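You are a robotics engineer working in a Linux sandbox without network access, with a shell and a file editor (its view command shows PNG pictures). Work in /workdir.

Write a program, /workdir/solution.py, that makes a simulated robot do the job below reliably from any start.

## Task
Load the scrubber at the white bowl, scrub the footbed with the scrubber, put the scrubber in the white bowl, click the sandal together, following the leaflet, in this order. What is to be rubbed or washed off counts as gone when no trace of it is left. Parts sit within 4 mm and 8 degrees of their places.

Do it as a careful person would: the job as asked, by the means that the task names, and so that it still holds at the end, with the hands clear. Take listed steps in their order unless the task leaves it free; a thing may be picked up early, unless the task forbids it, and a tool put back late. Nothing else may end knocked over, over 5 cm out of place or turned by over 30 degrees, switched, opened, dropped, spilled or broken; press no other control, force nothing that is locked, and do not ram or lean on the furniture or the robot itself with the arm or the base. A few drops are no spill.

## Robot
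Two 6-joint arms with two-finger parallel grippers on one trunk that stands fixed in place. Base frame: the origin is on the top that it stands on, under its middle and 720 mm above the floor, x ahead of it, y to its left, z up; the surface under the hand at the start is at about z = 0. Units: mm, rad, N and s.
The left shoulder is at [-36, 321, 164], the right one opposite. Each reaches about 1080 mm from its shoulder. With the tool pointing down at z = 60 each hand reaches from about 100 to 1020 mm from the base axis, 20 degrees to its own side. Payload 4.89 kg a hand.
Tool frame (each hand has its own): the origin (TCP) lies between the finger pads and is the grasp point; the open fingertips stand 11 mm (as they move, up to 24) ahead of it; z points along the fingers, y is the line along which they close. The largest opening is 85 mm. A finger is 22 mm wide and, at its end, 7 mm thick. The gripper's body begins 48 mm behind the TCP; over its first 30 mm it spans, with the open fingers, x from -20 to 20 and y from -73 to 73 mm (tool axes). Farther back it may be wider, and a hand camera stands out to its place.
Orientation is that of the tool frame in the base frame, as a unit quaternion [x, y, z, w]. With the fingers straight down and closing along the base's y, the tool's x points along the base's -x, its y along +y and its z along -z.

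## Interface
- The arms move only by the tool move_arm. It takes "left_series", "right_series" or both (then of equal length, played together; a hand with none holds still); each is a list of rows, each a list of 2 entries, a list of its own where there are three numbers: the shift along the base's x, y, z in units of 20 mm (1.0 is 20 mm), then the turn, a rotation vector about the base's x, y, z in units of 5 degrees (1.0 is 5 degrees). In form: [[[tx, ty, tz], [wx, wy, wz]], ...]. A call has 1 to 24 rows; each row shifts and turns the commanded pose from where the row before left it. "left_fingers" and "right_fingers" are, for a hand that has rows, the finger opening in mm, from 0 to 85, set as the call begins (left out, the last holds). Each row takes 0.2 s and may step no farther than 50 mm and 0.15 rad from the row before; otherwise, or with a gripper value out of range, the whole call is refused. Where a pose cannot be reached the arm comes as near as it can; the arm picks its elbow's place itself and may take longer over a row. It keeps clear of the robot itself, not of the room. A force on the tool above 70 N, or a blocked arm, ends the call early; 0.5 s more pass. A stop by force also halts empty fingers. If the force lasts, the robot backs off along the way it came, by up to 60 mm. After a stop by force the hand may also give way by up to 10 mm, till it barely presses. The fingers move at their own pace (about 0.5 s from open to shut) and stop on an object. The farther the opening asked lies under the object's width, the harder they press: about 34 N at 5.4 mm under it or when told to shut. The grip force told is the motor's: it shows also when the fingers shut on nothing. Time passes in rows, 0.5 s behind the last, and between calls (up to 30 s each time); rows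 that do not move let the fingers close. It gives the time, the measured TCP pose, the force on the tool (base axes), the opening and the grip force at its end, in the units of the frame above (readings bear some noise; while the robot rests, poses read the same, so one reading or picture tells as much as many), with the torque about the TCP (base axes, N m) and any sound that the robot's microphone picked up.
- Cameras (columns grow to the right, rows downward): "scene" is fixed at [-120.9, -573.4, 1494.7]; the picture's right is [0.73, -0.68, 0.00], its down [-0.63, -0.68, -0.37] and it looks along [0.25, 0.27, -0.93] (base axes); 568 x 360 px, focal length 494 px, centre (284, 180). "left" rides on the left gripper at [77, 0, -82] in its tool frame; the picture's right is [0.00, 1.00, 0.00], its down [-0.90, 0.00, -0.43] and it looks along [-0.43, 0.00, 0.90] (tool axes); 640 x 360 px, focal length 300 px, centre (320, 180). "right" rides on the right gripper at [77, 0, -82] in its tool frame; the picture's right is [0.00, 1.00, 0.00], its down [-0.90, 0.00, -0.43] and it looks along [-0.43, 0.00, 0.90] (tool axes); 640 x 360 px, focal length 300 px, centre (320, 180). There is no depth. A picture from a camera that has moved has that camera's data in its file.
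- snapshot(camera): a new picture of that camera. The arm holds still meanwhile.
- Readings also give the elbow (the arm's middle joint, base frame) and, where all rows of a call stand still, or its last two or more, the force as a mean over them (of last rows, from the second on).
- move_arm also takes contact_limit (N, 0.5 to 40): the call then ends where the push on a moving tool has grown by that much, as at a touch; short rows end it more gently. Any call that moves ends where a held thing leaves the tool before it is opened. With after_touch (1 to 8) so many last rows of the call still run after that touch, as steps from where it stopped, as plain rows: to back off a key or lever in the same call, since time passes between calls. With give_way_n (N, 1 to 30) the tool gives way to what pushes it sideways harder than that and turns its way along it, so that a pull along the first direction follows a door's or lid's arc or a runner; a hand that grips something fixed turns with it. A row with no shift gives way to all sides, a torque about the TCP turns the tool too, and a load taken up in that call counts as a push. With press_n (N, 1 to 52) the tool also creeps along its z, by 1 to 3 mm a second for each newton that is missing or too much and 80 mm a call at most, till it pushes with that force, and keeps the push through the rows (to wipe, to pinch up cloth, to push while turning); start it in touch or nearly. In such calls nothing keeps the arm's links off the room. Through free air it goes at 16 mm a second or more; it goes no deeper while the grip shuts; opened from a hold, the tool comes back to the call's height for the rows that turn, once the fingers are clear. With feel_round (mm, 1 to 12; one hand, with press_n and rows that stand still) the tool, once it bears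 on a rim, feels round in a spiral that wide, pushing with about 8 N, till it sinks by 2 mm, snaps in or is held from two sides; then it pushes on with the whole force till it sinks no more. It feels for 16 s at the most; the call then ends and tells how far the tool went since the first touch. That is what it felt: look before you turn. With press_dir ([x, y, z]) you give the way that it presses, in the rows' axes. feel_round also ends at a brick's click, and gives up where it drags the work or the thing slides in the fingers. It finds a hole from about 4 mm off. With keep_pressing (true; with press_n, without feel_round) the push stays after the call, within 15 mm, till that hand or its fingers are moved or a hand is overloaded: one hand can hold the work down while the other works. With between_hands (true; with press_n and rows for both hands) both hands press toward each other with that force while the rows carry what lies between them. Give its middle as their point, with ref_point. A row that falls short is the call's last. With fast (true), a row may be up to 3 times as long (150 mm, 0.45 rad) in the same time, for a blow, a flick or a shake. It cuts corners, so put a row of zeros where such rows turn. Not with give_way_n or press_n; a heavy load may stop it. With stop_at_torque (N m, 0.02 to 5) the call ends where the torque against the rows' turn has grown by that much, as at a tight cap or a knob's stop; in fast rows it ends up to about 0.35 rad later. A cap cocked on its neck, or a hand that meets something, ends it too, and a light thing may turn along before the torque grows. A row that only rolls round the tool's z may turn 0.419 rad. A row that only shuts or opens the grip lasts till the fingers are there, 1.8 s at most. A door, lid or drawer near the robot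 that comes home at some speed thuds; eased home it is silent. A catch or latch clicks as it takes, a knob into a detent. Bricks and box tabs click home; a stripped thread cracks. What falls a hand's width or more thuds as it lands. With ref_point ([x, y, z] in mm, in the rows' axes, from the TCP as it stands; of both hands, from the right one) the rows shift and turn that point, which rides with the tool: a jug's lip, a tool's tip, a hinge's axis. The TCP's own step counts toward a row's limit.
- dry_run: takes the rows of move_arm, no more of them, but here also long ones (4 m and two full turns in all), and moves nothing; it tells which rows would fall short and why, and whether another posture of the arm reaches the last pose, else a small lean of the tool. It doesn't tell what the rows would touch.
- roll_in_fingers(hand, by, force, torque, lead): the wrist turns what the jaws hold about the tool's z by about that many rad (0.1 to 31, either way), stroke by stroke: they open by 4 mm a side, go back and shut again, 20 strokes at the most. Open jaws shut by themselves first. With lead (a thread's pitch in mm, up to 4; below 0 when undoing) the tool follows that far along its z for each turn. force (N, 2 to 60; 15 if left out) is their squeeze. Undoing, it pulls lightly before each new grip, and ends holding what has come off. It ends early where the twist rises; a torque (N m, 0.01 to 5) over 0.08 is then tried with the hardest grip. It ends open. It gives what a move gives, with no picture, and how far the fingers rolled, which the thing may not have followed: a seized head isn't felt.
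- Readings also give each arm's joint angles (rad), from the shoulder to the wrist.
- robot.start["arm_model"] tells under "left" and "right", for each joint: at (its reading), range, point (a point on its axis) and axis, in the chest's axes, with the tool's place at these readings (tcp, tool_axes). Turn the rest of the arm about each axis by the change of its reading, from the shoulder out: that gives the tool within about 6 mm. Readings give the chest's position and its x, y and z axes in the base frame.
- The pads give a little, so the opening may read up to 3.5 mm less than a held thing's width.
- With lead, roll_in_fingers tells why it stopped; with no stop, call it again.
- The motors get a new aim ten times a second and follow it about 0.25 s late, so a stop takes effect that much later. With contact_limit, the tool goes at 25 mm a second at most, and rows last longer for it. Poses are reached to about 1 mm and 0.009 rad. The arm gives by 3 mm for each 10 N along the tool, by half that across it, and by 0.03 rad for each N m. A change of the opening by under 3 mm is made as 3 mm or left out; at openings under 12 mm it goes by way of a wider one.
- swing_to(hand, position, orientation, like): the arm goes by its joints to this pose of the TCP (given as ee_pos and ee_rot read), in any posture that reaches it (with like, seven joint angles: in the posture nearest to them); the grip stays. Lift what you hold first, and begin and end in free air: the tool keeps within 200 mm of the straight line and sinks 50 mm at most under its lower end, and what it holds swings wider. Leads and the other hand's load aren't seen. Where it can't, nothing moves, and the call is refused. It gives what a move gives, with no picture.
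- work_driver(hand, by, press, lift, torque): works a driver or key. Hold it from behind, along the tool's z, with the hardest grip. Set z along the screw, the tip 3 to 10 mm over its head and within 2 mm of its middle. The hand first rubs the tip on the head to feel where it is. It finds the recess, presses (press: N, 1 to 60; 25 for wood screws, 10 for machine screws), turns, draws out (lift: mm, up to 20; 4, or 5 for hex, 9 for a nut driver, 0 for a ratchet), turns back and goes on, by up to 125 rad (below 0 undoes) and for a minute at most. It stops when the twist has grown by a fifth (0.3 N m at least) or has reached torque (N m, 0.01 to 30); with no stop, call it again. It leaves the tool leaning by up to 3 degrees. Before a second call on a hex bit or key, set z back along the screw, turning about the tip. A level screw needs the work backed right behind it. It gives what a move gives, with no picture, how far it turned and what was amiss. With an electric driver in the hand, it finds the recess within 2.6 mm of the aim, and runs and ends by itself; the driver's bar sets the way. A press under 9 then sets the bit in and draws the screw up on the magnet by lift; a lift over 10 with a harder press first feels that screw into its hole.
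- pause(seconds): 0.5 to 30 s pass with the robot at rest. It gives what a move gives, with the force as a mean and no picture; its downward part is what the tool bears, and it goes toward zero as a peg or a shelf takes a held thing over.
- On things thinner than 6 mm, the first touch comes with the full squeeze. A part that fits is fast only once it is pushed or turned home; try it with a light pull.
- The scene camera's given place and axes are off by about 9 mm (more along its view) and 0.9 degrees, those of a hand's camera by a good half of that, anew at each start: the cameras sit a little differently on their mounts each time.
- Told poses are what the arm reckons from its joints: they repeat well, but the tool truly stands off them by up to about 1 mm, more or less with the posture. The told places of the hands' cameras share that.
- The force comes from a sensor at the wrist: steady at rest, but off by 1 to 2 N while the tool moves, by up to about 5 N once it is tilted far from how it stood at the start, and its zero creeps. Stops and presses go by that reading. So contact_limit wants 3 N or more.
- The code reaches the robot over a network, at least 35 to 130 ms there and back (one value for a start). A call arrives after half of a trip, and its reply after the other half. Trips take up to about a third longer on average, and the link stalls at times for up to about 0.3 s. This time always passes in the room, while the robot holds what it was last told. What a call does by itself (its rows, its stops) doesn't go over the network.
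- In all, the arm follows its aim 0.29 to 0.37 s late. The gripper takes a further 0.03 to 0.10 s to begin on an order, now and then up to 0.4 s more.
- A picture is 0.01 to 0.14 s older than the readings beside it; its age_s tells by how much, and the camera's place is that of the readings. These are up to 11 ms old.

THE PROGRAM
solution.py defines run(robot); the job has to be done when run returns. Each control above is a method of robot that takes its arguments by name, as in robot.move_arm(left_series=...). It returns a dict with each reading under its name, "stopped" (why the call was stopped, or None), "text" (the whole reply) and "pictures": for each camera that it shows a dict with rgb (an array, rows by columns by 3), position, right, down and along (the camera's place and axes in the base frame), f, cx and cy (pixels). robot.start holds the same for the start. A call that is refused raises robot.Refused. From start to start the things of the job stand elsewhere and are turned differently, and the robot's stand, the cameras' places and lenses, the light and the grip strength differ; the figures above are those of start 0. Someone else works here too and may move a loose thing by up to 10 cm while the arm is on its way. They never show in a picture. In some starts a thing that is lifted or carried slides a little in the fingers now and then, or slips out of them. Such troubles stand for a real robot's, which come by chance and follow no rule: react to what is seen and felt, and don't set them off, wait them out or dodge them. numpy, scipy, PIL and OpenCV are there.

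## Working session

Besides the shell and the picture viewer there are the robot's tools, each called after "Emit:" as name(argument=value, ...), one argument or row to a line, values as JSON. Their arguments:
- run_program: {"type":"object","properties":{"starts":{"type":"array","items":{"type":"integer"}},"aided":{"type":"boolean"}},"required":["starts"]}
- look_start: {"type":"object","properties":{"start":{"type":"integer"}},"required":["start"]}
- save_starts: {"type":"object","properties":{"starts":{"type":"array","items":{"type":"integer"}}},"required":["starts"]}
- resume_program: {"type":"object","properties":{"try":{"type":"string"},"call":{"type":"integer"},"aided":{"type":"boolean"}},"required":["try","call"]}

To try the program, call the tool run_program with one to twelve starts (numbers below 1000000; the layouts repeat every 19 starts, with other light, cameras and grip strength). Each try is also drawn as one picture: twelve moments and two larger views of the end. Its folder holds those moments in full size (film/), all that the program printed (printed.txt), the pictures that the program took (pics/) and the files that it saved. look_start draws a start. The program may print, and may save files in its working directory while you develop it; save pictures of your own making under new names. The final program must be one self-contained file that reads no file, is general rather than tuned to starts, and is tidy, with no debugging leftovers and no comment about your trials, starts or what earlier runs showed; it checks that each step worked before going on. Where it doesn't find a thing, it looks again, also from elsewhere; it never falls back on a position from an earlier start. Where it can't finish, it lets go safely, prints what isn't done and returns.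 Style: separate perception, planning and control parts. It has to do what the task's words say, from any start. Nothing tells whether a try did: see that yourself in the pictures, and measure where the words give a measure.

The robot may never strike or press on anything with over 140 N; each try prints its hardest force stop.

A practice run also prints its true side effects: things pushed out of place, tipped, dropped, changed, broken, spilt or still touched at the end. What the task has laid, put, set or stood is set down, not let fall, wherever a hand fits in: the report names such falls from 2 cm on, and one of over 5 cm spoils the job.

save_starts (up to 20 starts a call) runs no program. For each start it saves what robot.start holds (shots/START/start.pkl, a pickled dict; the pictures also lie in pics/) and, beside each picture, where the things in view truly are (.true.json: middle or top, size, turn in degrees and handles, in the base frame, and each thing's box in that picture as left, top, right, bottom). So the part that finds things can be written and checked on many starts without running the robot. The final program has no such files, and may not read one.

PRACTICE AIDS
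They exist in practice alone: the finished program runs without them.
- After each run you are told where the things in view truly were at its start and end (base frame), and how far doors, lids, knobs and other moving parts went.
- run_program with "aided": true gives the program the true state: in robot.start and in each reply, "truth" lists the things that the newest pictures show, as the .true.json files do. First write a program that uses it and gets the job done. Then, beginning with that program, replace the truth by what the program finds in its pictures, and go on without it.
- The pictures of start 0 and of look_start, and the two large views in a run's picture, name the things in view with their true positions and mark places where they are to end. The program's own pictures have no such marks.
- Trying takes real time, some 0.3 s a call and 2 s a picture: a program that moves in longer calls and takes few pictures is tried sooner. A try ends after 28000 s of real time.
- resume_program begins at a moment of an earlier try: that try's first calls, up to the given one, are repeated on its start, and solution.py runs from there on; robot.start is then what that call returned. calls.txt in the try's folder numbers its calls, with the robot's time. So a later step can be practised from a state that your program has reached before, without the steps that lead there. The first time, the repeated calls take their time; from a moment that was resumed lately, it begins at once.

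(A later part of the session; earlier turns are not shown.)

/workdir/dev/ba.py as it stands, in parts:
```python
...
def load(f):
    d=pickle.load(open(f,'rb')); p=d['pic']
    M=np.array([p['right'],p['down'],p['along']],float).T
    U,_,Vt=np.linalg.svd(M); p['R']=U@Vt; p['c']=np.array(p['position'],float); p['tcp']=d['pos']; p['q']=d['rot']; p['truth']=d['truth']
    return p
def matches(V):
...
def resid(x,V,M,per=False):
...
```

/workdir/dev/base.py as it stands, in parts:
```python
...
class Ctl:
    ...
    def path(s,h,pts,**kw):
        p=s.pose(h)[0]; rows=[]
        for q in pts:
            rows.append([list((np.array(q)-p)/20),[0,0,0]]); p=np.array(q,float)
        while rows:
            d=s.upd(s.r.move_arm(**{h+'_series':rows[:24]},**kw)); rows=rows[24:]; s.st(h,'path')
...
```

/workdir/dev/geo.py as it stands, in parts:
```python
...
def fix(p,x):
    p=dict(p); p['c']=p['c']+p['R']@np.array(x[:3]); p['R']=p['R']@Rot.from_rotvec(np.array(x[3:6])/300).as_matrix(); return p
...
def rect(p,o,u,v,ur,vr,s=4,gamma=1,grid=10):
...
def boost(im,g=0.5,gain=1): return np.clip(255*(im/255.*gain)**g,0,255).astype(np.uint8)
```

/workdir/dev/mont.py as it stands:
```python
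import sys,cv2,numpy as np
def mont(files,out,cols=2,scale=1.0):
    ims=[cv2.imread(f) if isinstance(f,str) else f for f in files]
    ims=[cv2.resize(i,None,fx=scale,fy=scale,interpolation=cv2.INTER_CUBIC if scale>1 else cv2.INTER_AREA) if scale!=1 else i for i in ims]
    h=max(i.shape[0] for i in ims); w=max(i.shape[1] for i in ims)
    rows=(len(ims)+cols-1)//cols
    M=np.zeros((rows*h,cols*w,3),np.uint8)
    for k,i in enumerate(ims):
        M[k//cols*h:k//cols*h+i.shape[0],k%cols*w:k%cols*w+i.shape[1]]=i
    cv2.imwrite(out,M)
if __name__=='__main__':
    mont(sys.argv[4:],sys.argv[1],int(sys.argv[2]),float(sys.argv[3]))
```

Emit:
run_program(
  starts=[3],
  aided=true,
)

```text
start 3: the program ran to its end; ended at 178 s after 99 calls; force stops 0; side effects: none; picture: runs/010_start3/film.png
truly, at the start (base frame, mm): scrubber middle [237.0, 172.0, 43.0], turned -71.0 degrees; footbed middle [267.0, -356.0, 22.0], turned -90.0 degrees; black sandal sole middle [221.0, -54.0, 15.0], turned -41.0 degrees; blue heel pad middle [422.0, -465.0, 14.0], turned -90.0 degrees; orange arch pad middle [359.0, -503.0, 13.0], turned -6.0 degrees; green ball pad middle [420.0, -390.0, 14.0], turned -90.0 degrees; wide strap middle [390.0, -235.0, 42.0], turned -90.0 degrees; narrow strap middle [390.0, -310.0, 33.0], turned -90.0 degrees; silver buckle middle [355.0, -422.0, 13.0], turned -49.0 degrees; green screw cap middle [620.0, -610.0, 165.0], turned -90.0 degrees; sandal leaflet middle [590.0, -390.0, 120.0], turned -90.0 degrees; cream brush cup middle [310.0, -570.0, 48.0], turned -90.0 degrees; shoe soap bottle middle [620.0, -610.0, 85.0], turned -90.0 degrees; sponge middle [450.0, -610.0, 16.0]; blue screw cap middle [630.0, -720.0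, 145.0], turned -90.0 degrees; white wipe middle [475.0, -91.0, 30.0], its own corners [[470.0, -13.0, 26.0], [408.0, -155.0, 2.0], [522.0, -179.0, 0.0], [494.0, -19.0, 24.0]], 58% lying open
truly, at the end (base frame, mm): scrubber middle [237.0, 172.0, 43.0], turned -71.0 degrees; white bowl middle [309.0, 303.0, 30.0], turned -98.0 degrees; footbed middle [220.0, -51.0, 28.0], turned -38.0 degrees; black sandal sole middle [220.0, -50.0, 15.0], turned -38.0 degrees; blue heel pad middle [422.0, -465.0, 14.0], turned -90.0 degrees; orange arch pad middle [359.0, -503.0, 13.0], turned -6.0 degrees; green ball pad middle [420.0, -390.0, 14.0], turned -90.0 degrees; wide strap middle [226.0, -55.0, 60.0], turned -41.0 degrees; narrow strap middle [294.0, -107.0, 47.0], turned -40.0 degrees; silver buckle middle [223.0, -47.0, 98.0], turned -38.0 degrees; white wipe middle [475.0, -91.0, 30.0], its own corners [[470.0, -13.0, 26.0], [408.0, -155.0, 2.0], [522.0, -179.0, 0.0], [494.0, -19.0, 24.0]], 58% lying open; pale blue toothbrush middle [415.0, 91.0, 7.0], turned 95.0 degrees; yellow tape roll middle [480.0, -48.0, 15.0], turned -50.0 degrees; yellow hand brush middle [520.0, 62.0, 12.0], turned -73.0 degrees; sandal board middle [335.0, -355.0, 11.0], turned -90.0 degrees; steel pump dish middle [630.0, 242.0, 95.0], slid to -0.0 (shut 0.0, open 6.0)
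truly, parts that move: steel pump dish slides from 0 (shut) to 6 (open) mm: -0 at the start, -0 to -0 on the way, -0 at the end
13.9] w 48.8 
   press22 [205.8, -39.5, 41.0] F [-3.2, 7.2, 21.9] w 48.8 
   press30 [205.8, -39.5, 40.5] F [-4.7, 8.8, 28.9] w 48.8 
{'name': 'footbed', 'centre': [221.0, -53.0, 28.0], 'size': [235.0, 84.0, 11.0], 'yaw': -41.0, 'tilt': 0, 'foot_top_z': [22.0, 33.0]} {'name': 'black sandal sole', 'centre': [222.0, -53.0, 15.0], 'size': [257.0, 116.0, 30.0], 'yaw': -41.0, 'tilt': 0, 'foot_top_z': [0.0, 30.0]}
narrow strap [390.5, -309.8, 67.0] F [-0.5, -0.5, 1.7] w 23.2 
up [389.8, -309.5, 149.1] F [0.4, 0.4, -0.8] w 23.2 
down [266.3, -87.1, 120.0] F [-0.1, 0.0, -0.1] w 25.3 
down [265.9, -87.0, 110.1] F [0.3, 0.0, -0.1] w 27.9 
down [265.9, -87.1, 102.0] F [0.2, 0.0, -0.2] w 27.9 
down [265.9, -87.2, 95.5] F [0.2, 0.2, -0.1] w 27.9 
down [266.9, -87.5, 92.5] F [0.2, -0.1, 0.0] w 27.9 
 touch [267.0, -87.5, 90.5] F [0.5, -0.1, 3.2] w 27.9 
   TXT the right tool went since the first touch: [0.5, -4.5, -5.7]
   TXT stopped in row 6 (right hand): it sank and bears again, or is held from two sides; the commanded pose is now the measured one
 feel [267.7, -92.0, 83.8] F [0.0, -0.2, 1.2] w 27.9 STOP
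[268.0, -89.0, 51.0] 5 [225.0, -51.0, 15.0]
wide strap [389.9, -235.1, 76.3] F [-0.6, 0.1, 2.9] w 36.9 
up [390.0, -234.9, 149.0] F [0.7, 0.4, -0.6] w 36.5 
down [222.5, -49.7, 130.4] F [0.6, 0.5, -0.3] w 41.6 
down [222.8, -49.4, 119.7] F [0.6, 0.6, -0.3] w 41.6 
down [222.9, -49.3, 112.1] F [0.6, 0.5, 0.1] w 41.6 
down [222.9, -49.3, 106.0] F [0.9, 0.9, 0.0] w 41.6 
down [223.0, -49.3, 101.9] F [0.3, 0.6, -0.2] w 41.6 
 touch [223.2, -49.5, 97.7] F [0.8, 0.0, 2.8] w 41.6 
   TXT the right tool went since the first touch: [-2.3, -1.6, -0.2]
 feel [220.6, -50.8, 97.6] F [7.2, -1.6, 8.8] w 41.6 
[224.0, -52.0, 63.0] 5 [220.0, -50.0, 15.0]
silver buckle [355.1, -422.0, 31.8] F [0.8, 0.0, -0.2] w 31.9 
up [354.9, -421.9, 150.3] F [0.5, 1.0, -0.6] w 31.9 
down [219.8, -46.0, 156.6] F [0.8, 0.5, -0.8] w 31.9 
down [218.6, -46.6, 146.3] F [0.7, 0.5, -0.1] w 31.9 
down [220.2, -46.0, 137.6] F [1.0, 0.6, -0.4] w 31.9 
down [219.2, -45.5, 131.8] F [0.7, 0.6, 0.1] w 31.9 
down [219.2, -46.5, 127.9] F [0.3, 0.1, 0.1] w 31.9 
 touch [219.6, -46.4, 123.1] F [0.8, -0.7, 4.9] w 31.9 
   TXT the right tool went since the first touch: [3.6, -0.5, -6.3]
   TXT stopped in row 6 (right hand): it sank and bears again, or is held from two sides; the commanded pose is now the measured one
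 feel [223.0, -46.8, 116.7] F [0.3, 0.2, 1.7] w 31.9 STOP
[223.0, -47.0, 98.0] 5 [220.0, -50.0, 15.0]
```

```bash
cd /workdir/runs/010_start3; head -20 printed.txt; python3 /workdir/dev/mont.py /workdir/v/b.png 3 1 g0.png g2.png g3.png narr_done.png wide_done.png silv_done.png
```

```text
   TXT left hand out of reach, approached as far as the arm can: row 5 (row 5: the arm would meet the other arm; short by 4.0 mm and 0.087 rad)
at [267.1, -335.9, 34.9] F [-0.1, 0.1, 0.7] w 80.4 
grasp [267.3, -336.0, 36.2] F [0.3, -0.3, 2.8] w 48.8 
up [267.1, -335.8, 128.5] F [0.0, 0.1, -0.6] w 48.8 
([-0.1, 0.3, 0.4], [-0.2, 0.2, 0.0]) 48.8
([0.9, -0.1, -0.3], [0.3, -0.1, 0.0]) 48.8
([-0.4, -0.5, -0.3], [-0.2, 0.2, 0.0]) 48.8
([0.0, 0.5, 0.4], [-0.2, 0.2, 0.0]) 48.8
([-0.1, 0.4, 0.2], [0.2, -0.5, 0.0]) 48.8
([0.1, -0.9, -0.1], [-0.1, 0.1, 0.0]) 48.8
([0.4, -0.1, -0.3], [-0.1, 0.1, 0.0]) 48.8
([-0.6, 0.5, 0.3], [-0.1, 0.1, 0.0]) 48.8
   press3 [206.0, -39.2, 50.3] F [-0.3, -0.2, 0.1] w 48.8 
   press3 [205.8, -39.2, 44.7] F [0.1, 0.1, -0.3] w 48.8 
   press8 [205.8, -39.5, 42.1] F [-1.3, 3.9, 8.2] w 48.8 
   press15 [205.8, -39.5, 41.6] F [-2.1, 4.7, 13.9] w 48.8 
   press22 [205.8, -39.5, 41.0] F [-3.2, 7.2, 21.9] w 48.8 
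   press30 [205.8, -39.5, 40.5] F [-4.7, 8.8, 28.9] w 48.8 
{'name': 'footbed', 'centre': [221.0, -53.0, 28.0], 'size': [235.0, 84.0, 11.0], 'yaw': -41.0, 'tilt': 0, 'foot_top_z': [22.0, 33.0]} {'name': 'black sandal sole', 'centre': [222.0, -53.0, 15.0], 'size': [257.0, 116.0, 30.0], 'yaw': -41.0, 'tilt': 0, 'foot_top_z': [0.0, 30.0]}
narrow strap [390.5, -309.8, 67.0] F [-0.5, -0.5, 1.7] w 23.2 
```

View /workdir/v/b.png

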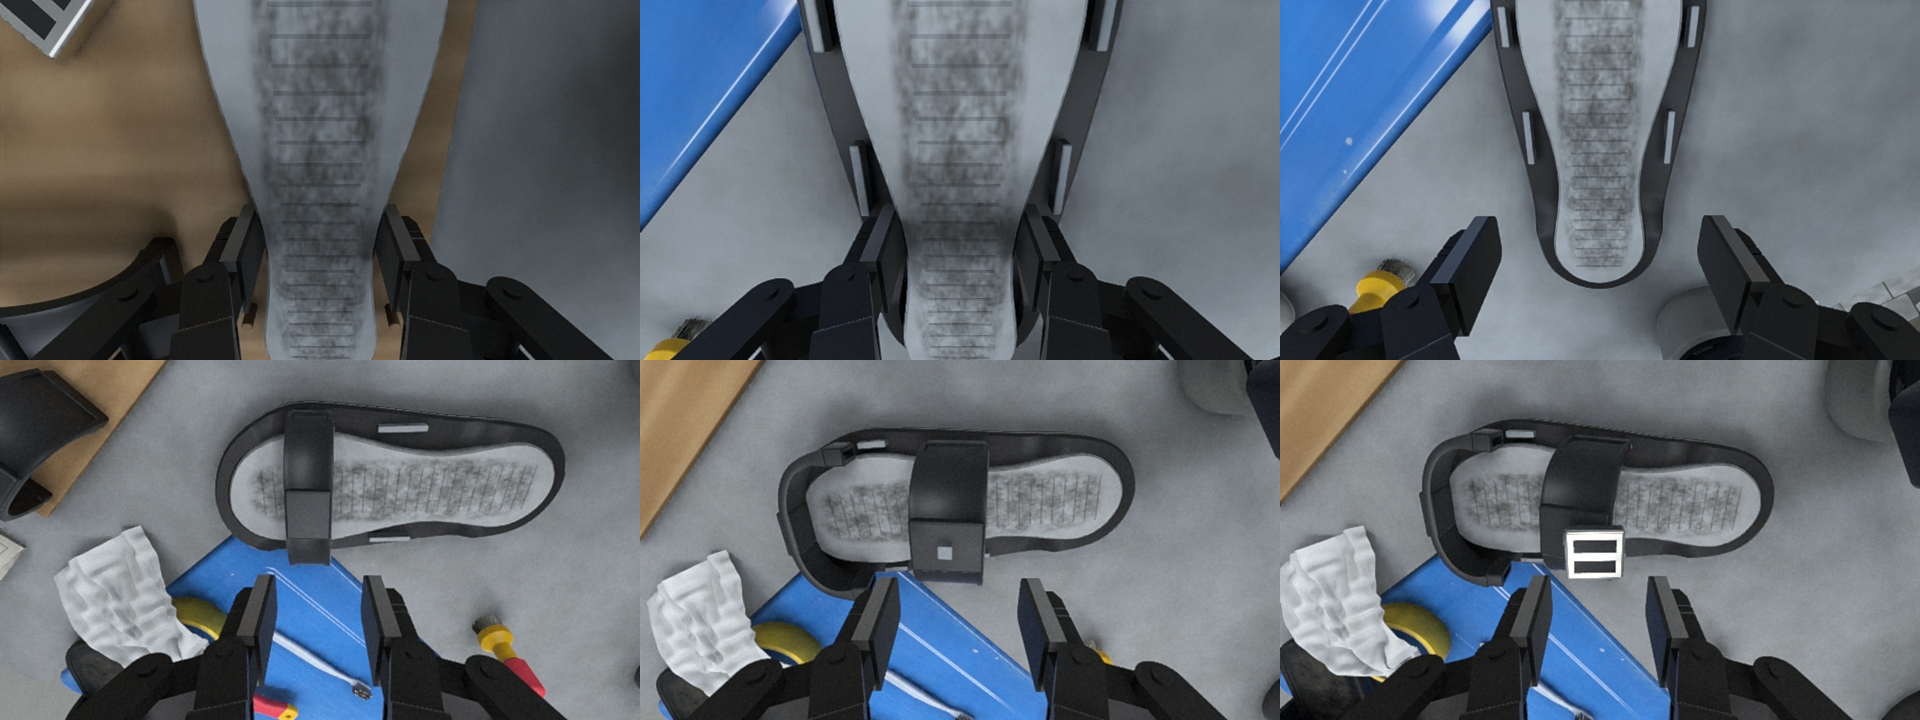

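```bash
cd /workdir/runs/010_start3; python3 - <<'E'
import sys,re,json,glob; sys.path.insert(0,'/workdir/dev')
from geo import *; from mont import mont
import ba
from scipy.optimize import least_squares
L=open('log.txt').read().split('\n----\n')
pics=sorted(glob.glob('pics/*.json'))[3:]
k=0; last={}
for b in L:
    for h in('left','right'):
        m=re.search(h+r'_ee_pos: (.*)',b)
        if m: last[h]=(np.array(eval(m.group(1))),eval(re.search(h+r'_ee_rot: (.*)',b).group(1)))
    if b.strip().startswith('taken'):
        j=json.load(open(pics[k])); h=pics[k].split('_')[1][:-5]; k+=1
        Rt=Rot.from_quat(last[h][1]).as_matrix(); Rc=np.array([j['right'],j['down'],j['along']]).T
        print(h,(Rt.T@(j['position']-last[h][0])).round(2),np.degrees(Rot.from_matrix(Rt.T@Rc@np.array([[0,-.9029,-.4298],[1,0,0],[0,-.4298,.9029]]).T).as_rotvec()).round(2))
V=[load(f'fb{k}.pkl') for k in range(7)]
M=ba.matches(V); M=M[np.abs(ba.resid(np.zeros(10),V,M))<15]
r=least_squares(lambda y:ba.resid(np.r_[y,0,0,0,0],V,M),np.zeros(6),loss='cauchy',f_scale=0.5); print(len(M),r.x.round(2),np.median(abs(r.fun)))
V=[fix(p,r.x) for p in V]
a=[rect(V[k],[267,-356,25],[0,-1,0],[1,0,0],(-130,130),(-55,55),6,1) for k in (0,)]
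im=boost(cv2.rotate(V[6]['rgb'][...,::-1],cv2.ROTATE_180),0.8)[100:260,110:530]
mont(a+[cv2.resize(im,None,fx=3.7,fy=3.7,interpolation=cv2.INTER_CUBIC)],'/workdir/v/a.png',1)
E
```

```text
left [ 77.42   0.69 -81.66] [ 0.13 -0.   -0.02]
left [ 77.44   0.42 -81.35] [ 0.02 -0.06  0.06]
left [ 78.3    0.82 -82.04] [-0.09  0.08  0.07]
left [ 77.54   0.59 -81.49] [ 0.06 -0.    0.01]
left [ 77.68  -0.58 -81.82] [-0.08  0.04 -0.02]
left [ 77.06  -0.18 -81.68] [-0.07  0.07 -0.05]
left [ 77.03   0.35 -81.65] [ 0.1   0.03 -0.04]
left [ 77.27  -0.29 -81.82] [-0.04  0.05 -0.03]
left [ 77.57  -0.36 -81.82] [-0.04 -0.06  0.  ]
left [ 78.09  -0.8  -81.59] [-0.05 -0.08  0.04]
left [ 77.79  -0.6  -81.6 ] [-0.05 -0.07 -0.06]
right [ 76.53   0.4  -82.09] [ 0.06 -0.16 -0.01]
right [ 76.19  -0.3  -81.84] [-0.05  0.1  -0.03]
right [ 76.34  -0.09 -82.1 ] [ 0.1   0.02 -0.08]
right [ 76.19  -0.35 -82.47] [-0.1   0.11  0.  ]
4477 [-0.8   7.28 -3.71 -2.04  1.84 -0.34] 0.13078424788066645
```

View /workdir/v/a.png

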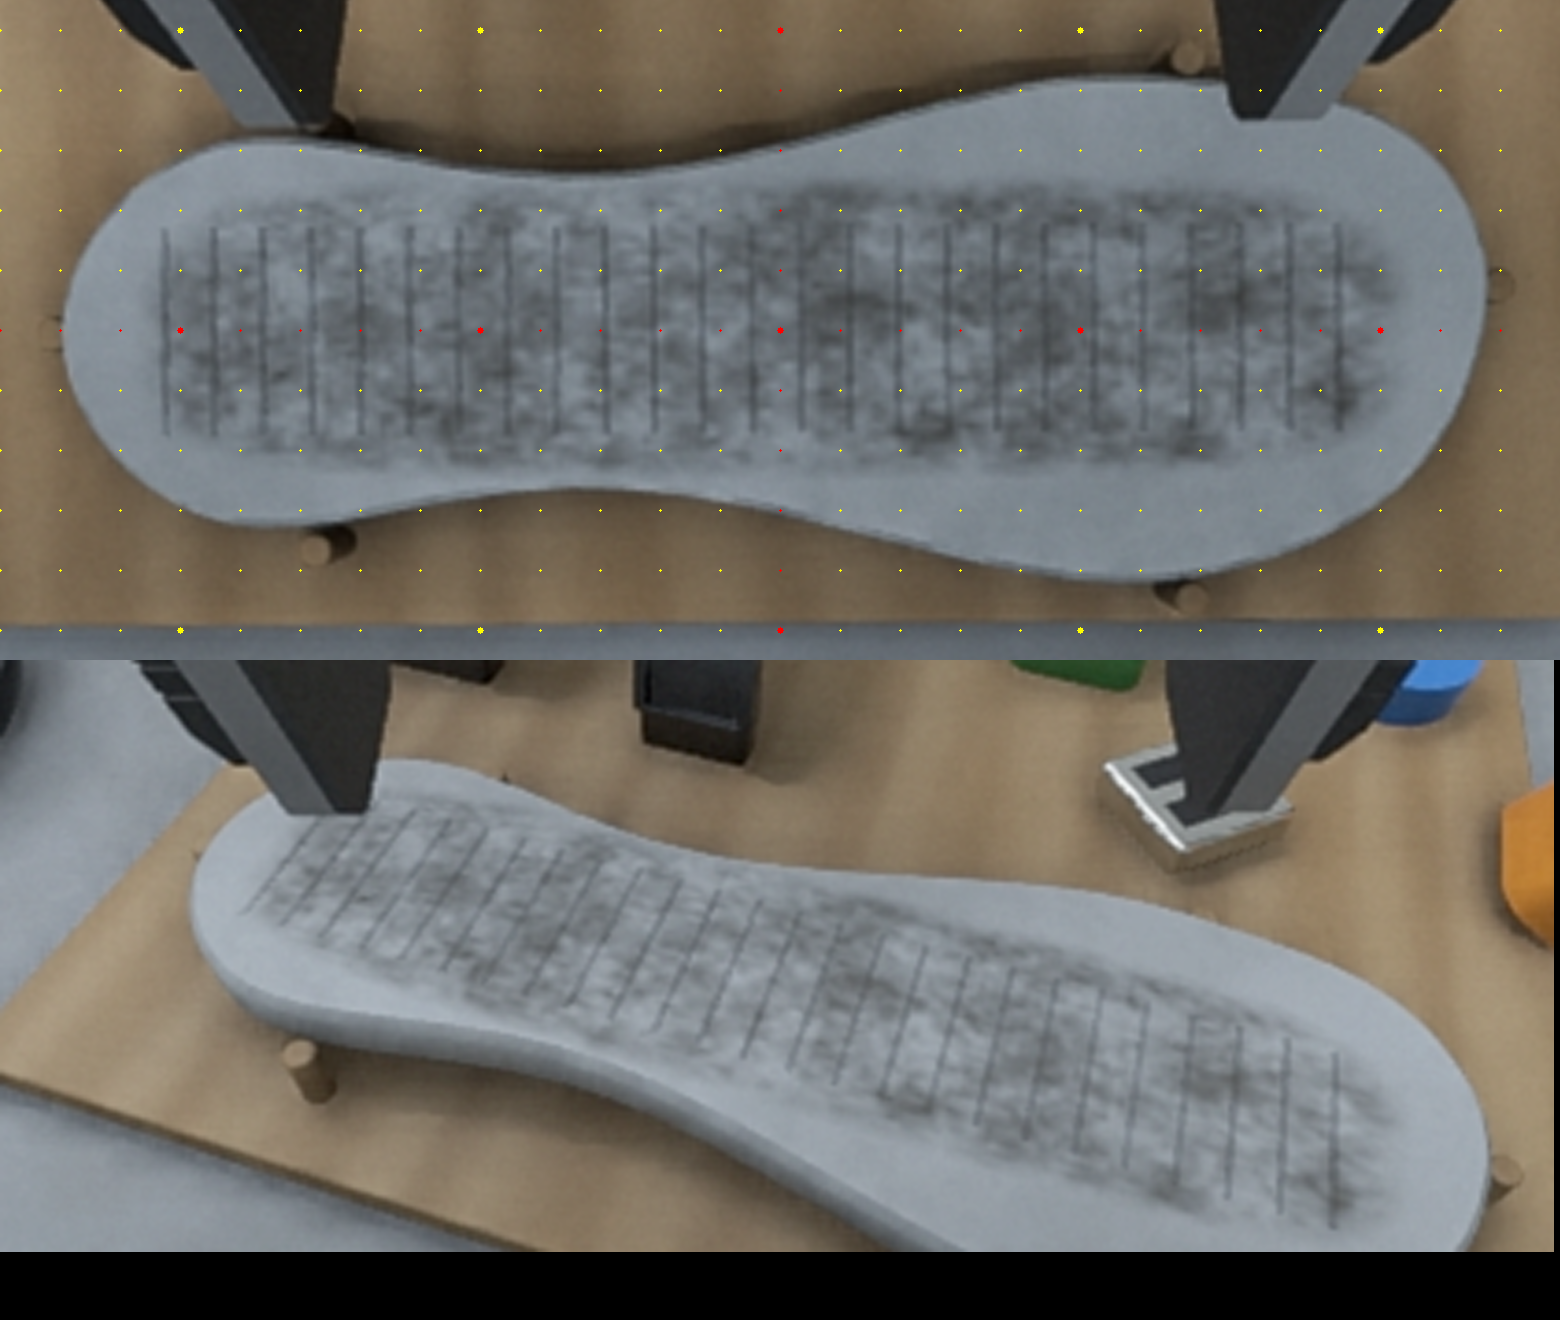

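```bash
cd /workdir; mkdir -p src; cat > src/a_geometry.py <<'E'
"""Scrub the footbed and click the buckle sandal together.

The file has five parts: geometry, models of the things, perception, planning and control.
Lengths are in mm and angles in degrees unless a name says otherwise; poses are 4x4 matrices.
"""
import itertools

import cv2
import numpy as np
from scipy.interpolate import CubicSpline
from scipy.optimize import least_squares
from scipy.spatial.transform import Rotation

# ======================================================================================
# Geometry
# ======================================================================================

X, Y, Z = np.eye(3)


def shift(x, y=None, z=None):
    pose = np.eye(4)
    pose[:3, 3] = x if y is None else (x, y, z)
    return pose


def turn(axis, degrees):
    pose = np.eye(4)
    pose[:3, :3] = Rotation.from_rotvec(np.radians(degrees) * np.asarray(axis, float)).as_matrix()
    return pose


def pose_of(rotation, position):
    pose = shift(position)
    pose[:3, :3] = rotation[:3, :3]
    return pose


def inverse(pose):
    return pose_of(pose[:3, :3].T, -pose[:3, :3].T @ pose[:3, 3])


def carry(pose, points):
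    return np.asarray(points, float) @ pose[:3, :3].T + pose[:3, 3]


def unit(vectors):
    vectors = np.asarray(vectors, float)
    return vectors / np.maximum(np.linalg.norm(vectors, axis=-1, keepdims=True), 1e-9)


def wrap(degrees):
    return (degrees + 180) % 360 - 180


def bearing(vector):
    return np.degrees(np.arctan2(vector[1], vector[0]))


def angle_between(a, b):
    return np.degrees(np.arccos(np.clip(unit(a) @ unit(b), -1, 1)))


def rotation_between(start, end):
    """Rotation vector (degrees, base axes) that turns one pose into the other."""
    return np.degrees(Rotation.from_matrix(end[:3, :3] @ start[:3, :3].T).as_rotvec())


def gap(a, b):
    return np.linalg.norm(a[:3, 3] - b[:3, 3]), np.linalg.norm(rotation_between(a, b))


def nudged(pose, step):
    """The pose shifted by step[:3] and turned about its own origin by step[3:], in base axes."""
    spin = Rotation.from_rotvec(np.radians(step[3:])).as_matrix()
    return pose_of(spin @ pose[:3, :3], pose[:3, 3] + step[:3])


def swing(start, end):
    """The shortest turn that takes one direction to the other."""
    return turn(unit(np.cross(start, end)), angle_between(start, end))


def raised(pose, height):
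    return shift(0, 0, height) @ pose


def at_height(pose, height):
    return raised(pose, height - pose[2, 3])


DOWN = turn(Y, 180)


def hand_pose(position, yaw=0.0, lean=0.0):
    """Fingers down, turned by yaw; a positive lean tips the camera's side of the hand upward."""
    return shift(position) @ turn(Z, yaw) @ turn(Y, lean) @ DOWN
E
cat > dev/collect.py <<'E'
import sys,pickle
sys.path.insert(0,'/workdir/src')
from a_geometry import *
BASE={'left':np.array([60,420,0.]),'right':np.array([60,-420,0.])}
MOUNT=shift(77,0,-82)@turn(Y,-25.45)@turn(Z,90)
def aim(t,d,yaw,slant):
    R=hand_pose((0,0,0),yaw,25.45-slant); cam=R@MOUNT
    return pose_of(R,np.array(t)-d*cam[:3,2]-cam[:3,3])
class A:
    def __init__(s,r): s.r=r; s.L=dict(r.start); s.truth={}; s.V=[]
    def up(s,d):
        s.L.update(d)
        for t in d.get('truth',[]): s.truth[t['name']]=t
        if 'short' in d['text']: print([l[:150] for l in d['text'].split('\n') if 'short' in l], len(s.V))
        return d
    def pose(s,h): return pose_of(Rotation.from_quat(s.L[h+'_ee_rot']).as_matrix(),s.L[h+'_ee_pos'])
    def go(s,h,T,g=None):
        T0=s.pose(h); b=BASE[h]
        def dec(T):
            lean=swing(-Z,T[:3,2]); yaw=bearing(-(inverse(lean)@T)[:3,0]); p=T[:3,3]-b
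            return np.r_[np.hypot(*p[:2]),bearing(p),p[2],yaw,rotation_between(np.eye(4),lean)]
        a,e=dec(T0),dec(T)
        for v in (a,e):
            pl=v[1]+(1 if h=='left' else -1)*np.degrees(np.arcsin(min(1,127/v[0]))); v[3]=pl+wrap(v[3]-pl)
        def at(u):
            v=a+(e-a)*u; return nudged(hand_pose(b+[v[0]*np.cos(np.radians(v[1])),v[0]*np.sin(np.radians(v[1])),v[2]],v[3]),np.r_[0,0,0,v[4:]])
        P=[at(u) for u in np.linspace(0,1,11)]; G=np.array([gap(p,q) for p,q in zip(P,P[1:])]).max(0)*10
        n=int(max(1,np.ceil(max(G[0]/46,G[1]/8)))); P=[at(u) for u in np.linspace(0,1,n+1)]
        rows=[[list((q-p)[:3,3]/20),list(rotation_between(p,q)/5)] for p,q in zip(P,P[1:])]
        for i in range(0,n,24):
            k={h+'_series':rows[i:i+24]}
            if g is not None: k[h+'_fingers']=g
            s.up(s.r.move_arm(**k))
    def snap(s,h,tag):
        T0=s.pose(h)
        s.up(s.r.move_arm(**{h+'_series':[[[0,0,0],[0,0,0]]]}))
        T=s.pose(h); d=s.up(s.r.snapshot(camera=h))
        s.V.append(dict(tag=tag,hand=h,pic=d['pictures'][h],tool=T,tool0=T0,opening=s.L[h+'_grip_width'],truth=dict(s.truth),joints=s.L[h+'_joint angles']))
def run(robot,extra=False):
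    a=A(robot)
    a.go('left',hand_pose((330,280,420)))
    for t,d,y,s in [((380,-390,10),340,0,0),((380,-370,10),300,-90,20),((390,-350,10),300,0,30),((400,-330,10),300,45,40),((370,-340,10),300,100,15),((280,-90,10),330,90,25),((270,-70,10),330,0,5)]:
        a.go('right',aim(t,d,y,s)); a.snap('right','survey')
    a.go('right',hand_pose((120,-220,700)))
    for t,d,y,s in [((290,200,10),380,0,5),((300,170,10),330,-60,30),((280,-80,10),350,0,5),((380,-200,10),300,-150,15),((340,-300,10),300,-90,35),((340,-300,10),320,0,15),((340,-280,10),300,80,10)]:
        a.go('left',aim(t,d,y,s)); a.snap('left','survey')
    if extra:
        a.go('left',hand_pose((400,150,250),-90,-60))
        for yaw,g in ((0,85),(0,40),(0,0),(90,40)):
            a.go('right',hand_pose((400,-160,200),yaw+90),g); a.snap('left','gripper'); a.V[-1]['other']=a.pose('right')
    pickle.dump(a.V,open('views.pkl','wb'))
E
cat > solution.py <<'E'
import sys
sys.path.insert(0,'/workdir/dev')
import collect
def run(robot): collect.run(robot,True)
E
```

```text
(no output)
```

Emit:
run_program(
  starts=[0],
  aided=true,
)

```text
start 0: the program ran to its end; ended at 80 s after 57 calls; force stops 0; side effects: none; picture: runs/011_start0/film.png
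truly, at the start (base frame, mm): scrubber middle [237.0, 155.0, 43.0], turned -73.0 degrees; white bowl middle [253.0, 276.0, 30.0], turned -10.0 degrees; footbed middle [267.0, -356.0, 22.0], turned -90.0 degrees; bowl top [253.0, 276.0, 5.0], turned -10.0 degrees; black sandal sole middle [230.0, -41.0, 15.0], turned 118.0 degrees; blue heel pad middle [442.0, -468.0, 14.0], turned -172.0 degrees; orange arch pad middle [329.0, -505.0, 12.0], turned -178.0 degrees; green ball pad middle [420.0, -390.0, 14.0], turned -90.0 degrees; wide strap middle [447.0, -221.0, 25.0], turned 37.0 degrees; narrow strap middle [390.0, -310.0, 33.0], turned -90.0 degrees; silver buckle middle [343.0, -421.0, 13.0], turned 58.0 degrees; white wipe middle [475.0, -91.0, 30.0], its own corners [[470.0, -13.0, 26.0], [408.0, -155.0, 2.0], [522.0, -179.0, 0.0], [494.0, -19.0, 24.0]], 58% lying open; horsehair polish brush middle [300.0, -880.0, 19.0], turned -78.0 degrees; yellow tape roll middle [480.0, -48.0, 15.0], turned -50.0 degrees; steel dish for used swabs middle [300.0, -700.0, 9.0], turned -2.0 degrees; yellow hand brush middle [520.0, 62.0, 12.0], turned -73.0 degrees
truly, at the end (base frame, mm): scrubber middle [237.0, 155.0, 43.0], turned -73.0 degrees; white bowl middle [253.0, 276.0, 30.0], turned -10.0 degrees; footbed middle [267.0, -356.0, 22.0], turned -90.0 degrees; bowl top [253.0, 276.0, 5.0], turned -10.0 degrees; black sandal sole middle [230.0, -41.0, 15.0], turned 118.0 degrees; blue heel pad middle [442.0, -468.0, 14.0], turned -172.0 degrees; orange arch pad middle [329.0, -505.0, 12.0], turned -178.0 degrees; green ball pad middle [420.0, -390.0, 14.0], turned -90.0 degrees; wide strap middle [447.0, -221.0, 25.0], turned 37.0 degrees; narrow strap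 middle [390.0, -310.0, 33.0], turned -90.0 degrees; silver buckle middle [343.0, -421.0, 13.0], turned 58.0 degrees; white wipe middle [475.0, -91.0, 30.0], its own corners [[470.0, -13.0, 26.0], [408.0, -155.0, 2.0], [522.0, -179.0, 0.0], [494.0, -19.0, 24.0]], 58% lying open; yellow tape roll middle [480.0, -48.0, 15.0], turned -50.0 degrees; pale blue toothbrush middle [415.0, 91.0, 7.0], turned 95.0 degrees; yellow hand brush middle [520.0, 62.0, 12.0], turned -73.0 degrees; sandal board middle [335.0, -355.0, 11.0], turned -90.0 degrees
truly, parts that move: steel pump dish slides from 0 (shut) to 6 (open) mm: -0 at the start, -0 to -0 on the way, -0 at the end
```

```bash
cd /workdir; ls; ls dev src runs; cat dev/collect.py; cat src/a_geometry.py
```

```text
dev
pics
runs
shots
solution.py
src
start0
v
dev:
__pycache__
ba.py
base.py
collect.py
geo.py
mont.py

runs:
002_start3
003_start3
004_start3
005_start3
006_start3
007_start3
008_start3
009_start9
010_start3
011_start0

src:
__pycache__
a_geometry.py
import sys,pickle
sys.path.insert(0,'/workdir/src')
from a_geometry import *
BASE={'left':np.array([60,420,0.]),'right':np.array([60,-420,0.])}
MOUNT=shift(77,0,-82)@turn(Y,-25.45)@turn(Z,90)
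def aim(t,d,yaw,slant):
    R=hand_pose((0,0,0),yaw,25.45-slant); cam=R@MOUNT
    return pose_of(R,np.array(t)-d*cam[:3,2]-cam[:3,3])
class A:
    def __init__(s,r): s.r=r; s.L=dict(r.start); s.truth={}; s.V=[]
    def up(s,d):
        s.L.update(d)
        for t in d.get('truth',[]): s.truth[t['name']]=t
        if 'short' in d['text']: print([l[:150] for l in d['text'].split('\n') if 'short' in l], len(s.V))
        return d
    def pose(s,h): return pose_of(Rotation.from_quat(s.L[h+'_ee_rot']).as_matrix(),s.L[h+'_ee_pos'])
    def go(s,h,T,g=None):
        T0=s.pose(h); b=BASE[h]
        def dec(T):
            lean=swing(-Z,T[:3,2]); yaw=bearing(-(inverse(lean)@T)[:3,0]); p=T[:3,3]-b
            return np.r_[np.hypot(*p[:2]),bearing(p),p[2],yaw,rotation_between(np.eye(4),lean)]
        a,e=dec(T0),dec(T)
        for v in (a,e):
            pl=v[1]+(1 if h=='left' else -1)*np.degrees(np.arcsin(min(1,127/v[0]))); v[3]=pl+wrap(v[3]-pl)
        def at(u):
            v=a+(e-a)*u; return nudged(hand_pose(b+[v[0]*np.cos(np.radians(v[1])),v[0]*np.sin(np.radians(v[1])),v[2]],v[3]),np.r_[0,0,0,v[4:]])
        P=[at(u) for u in np.linspace(0,1,11)]; G=np.array([gap(p,q) for p,q in zip(P,P[1:])]).max(0)*10
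        n=int(max(1,np.ceil(max(G[0]/46,G[1]/8)))); P=[at(u) for u in np.linspace(0,1,n+1)]
        rows=[[list((q-p)[:3,3]/20),list(rotation_between(p,q)/5)] for p,q in zip(P,P[1:])]
        for i in range(0,n,24):
            k={h+'_series':rows[i:i+24]}
            if g is not None: k[h+'_fingers']=g
            s.up(s.r.move_arm(**k))
    def snap(s,h,tag):
        T0=s.pose(h)
        s.up(s.r.move_arm(**{h+'_series':[[[0,0,0],[0,0,0]]]}))
        T=s.pose(h); d=s.up(s.r.snapshot(camera=h))
        s.V.append(dict(tag=tag,hand=h,pic=d['pictures'][h],tool=T,tool0=T0,opening=s.L[h+'_grip_width'],truth=dict(s.truth),joints=s.L[h+'_joint angles']))
def run(robot,extra=False):
    a=A(robot)
    a.go('left',hand_pose((330,280,420)))
    for t,d,y,s in [((380,-390,10),340,0,0),((380,-370,10),300,-90,20),((390,-350,10),300,0,30),((400,-330,10),300,45,40),((370,-340,10),300,100,15),((280,-90,10),330,90,25),((270,-70,10),330,0,5)]:
        a.go('right',aim(t,d,y,s)); a.snap('right','survey')
    a.go('right',hand_pose((120,-220,700)))
    for t,d,y,s in [((290,200,10),380,0,5),((300,170,10),330,-60,30),((280,-80,10),350,0,5),((380,-200,10),300,-150,15),((340,-300,10),300,-90,35),((340,-300,10),320,0,15),((340,-280,10),300,80,10)]:
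        a.go('left',aim(t,d,y,s)); a.snap('left','survey')
    if extra:
        a.go('left',hand_pose((400,150,250),-90,-60))
        for yaw,g in ((0,85),(0,40),(0,0),(90,40)):
            a.go('right',hand_pose((400,-160,200),yaw+90),g); a.snap('left','gripper'); a.V[-1]['other']=a.pose('right')
    pickle.dump(a.V,open('views.pkl','wb'))
"""Scrub the footbed and click the buckle sandal together.

The file has five parts: geometry, models of the things, perception, planning and control.
Lengths are in mm and angles in degrees unless a name says otherwise; poses are 4x4 matrices.
"""
import itertools

import cv2
import numpy as np
from scipy.interpolate import CubicSpline
from scipy.optimize import least_squares
from scipy.spatial.transform import Rotation

# ======================================================================================
# Geometry
# ======================================================================================

X, Y, Z = np.eye(3)


def shift(x, y=None, z=None):
    pose = np.eye(4)
    pose[:3, 3] = x if y is None else (x, y, z)
    return pose


def turn(axis, degrees):
    pose = np.eye(4)
    pose[:3, :3] = Rotation.from_rotvec(np.radians(degrees) * np.asarray(axis, float)).as_matrix()
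    return pose


def pose_of(rotation, position):
    pose = shift(position)
    pose[:3, :3] = rotation[:3, :3]
    return pose


def inverse(pose):
    return pose_of(pose[:3, :3].T, -pose[:3, :3].T @ pose[:3, 3])


def carry(pose, points):
    return np.asarray(points, float) @ pose[:3, :3].T + pose[:3, 3]


def unit(vectors):
    vectors = np.asarray(vectors, float)
    return vectors / np.maximum(np.linalg.norm(vectors, axis=-1, keepdims=True), 1e-9)


def wrap(degrees):
    return (degrees + 180) % 360 - 180


def bearing(vector):
    return np.degrees(np.arctan2(vector[1], vector[0]))


def angle_between(a, b):
    return np.degrees(np.arccos(np.clip(unit(a) @ unit(b), -1, 1)))


def rotation_between(start, end):
    """Rotation vector (degrees, base axes) that turns one pose into the other."""
    return np.degrees(Rotation.from_matrix(end[:3, :3] @ start[:3, :3].T).as_rotvec())


def gap(a, b):
    return np.linalg.norm(a[:3, 3] - b[:3, 3]), np.linalg.norm(rotation_between(a, b))


def nudged(pose, step):
    """The pose shifted by step[:3] and turned about its own origin by step[3:], in base axes."""
    spin = Rotation.from_rotvec(np.radians(step[3:])).as_matrix()
    return pose_of(spin @ pose[:3, :3], pose[:3, 3] + step[:3])


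def swing(start, end):
    """The shortest turn that takes one direction to the other."""
    return turn(unit(np.cross(start, end)), angle_between(start, end))


def raised(pose, height):
    return shift(0, 0, height) @ pose


def at_height(pose, height):
    return raised(pose, height - pose[2, 3])


DOWN = turn(Y, 180)


def hand_pose(position, yaw=0.0, lean=0.0):
    """Fingers down, turned by yaw; a positive lean tips the camera's side of the hand upward."""
    return shift(position) @ turn(Z, yaw) @ turn(Y, lean) @ DOWN
```

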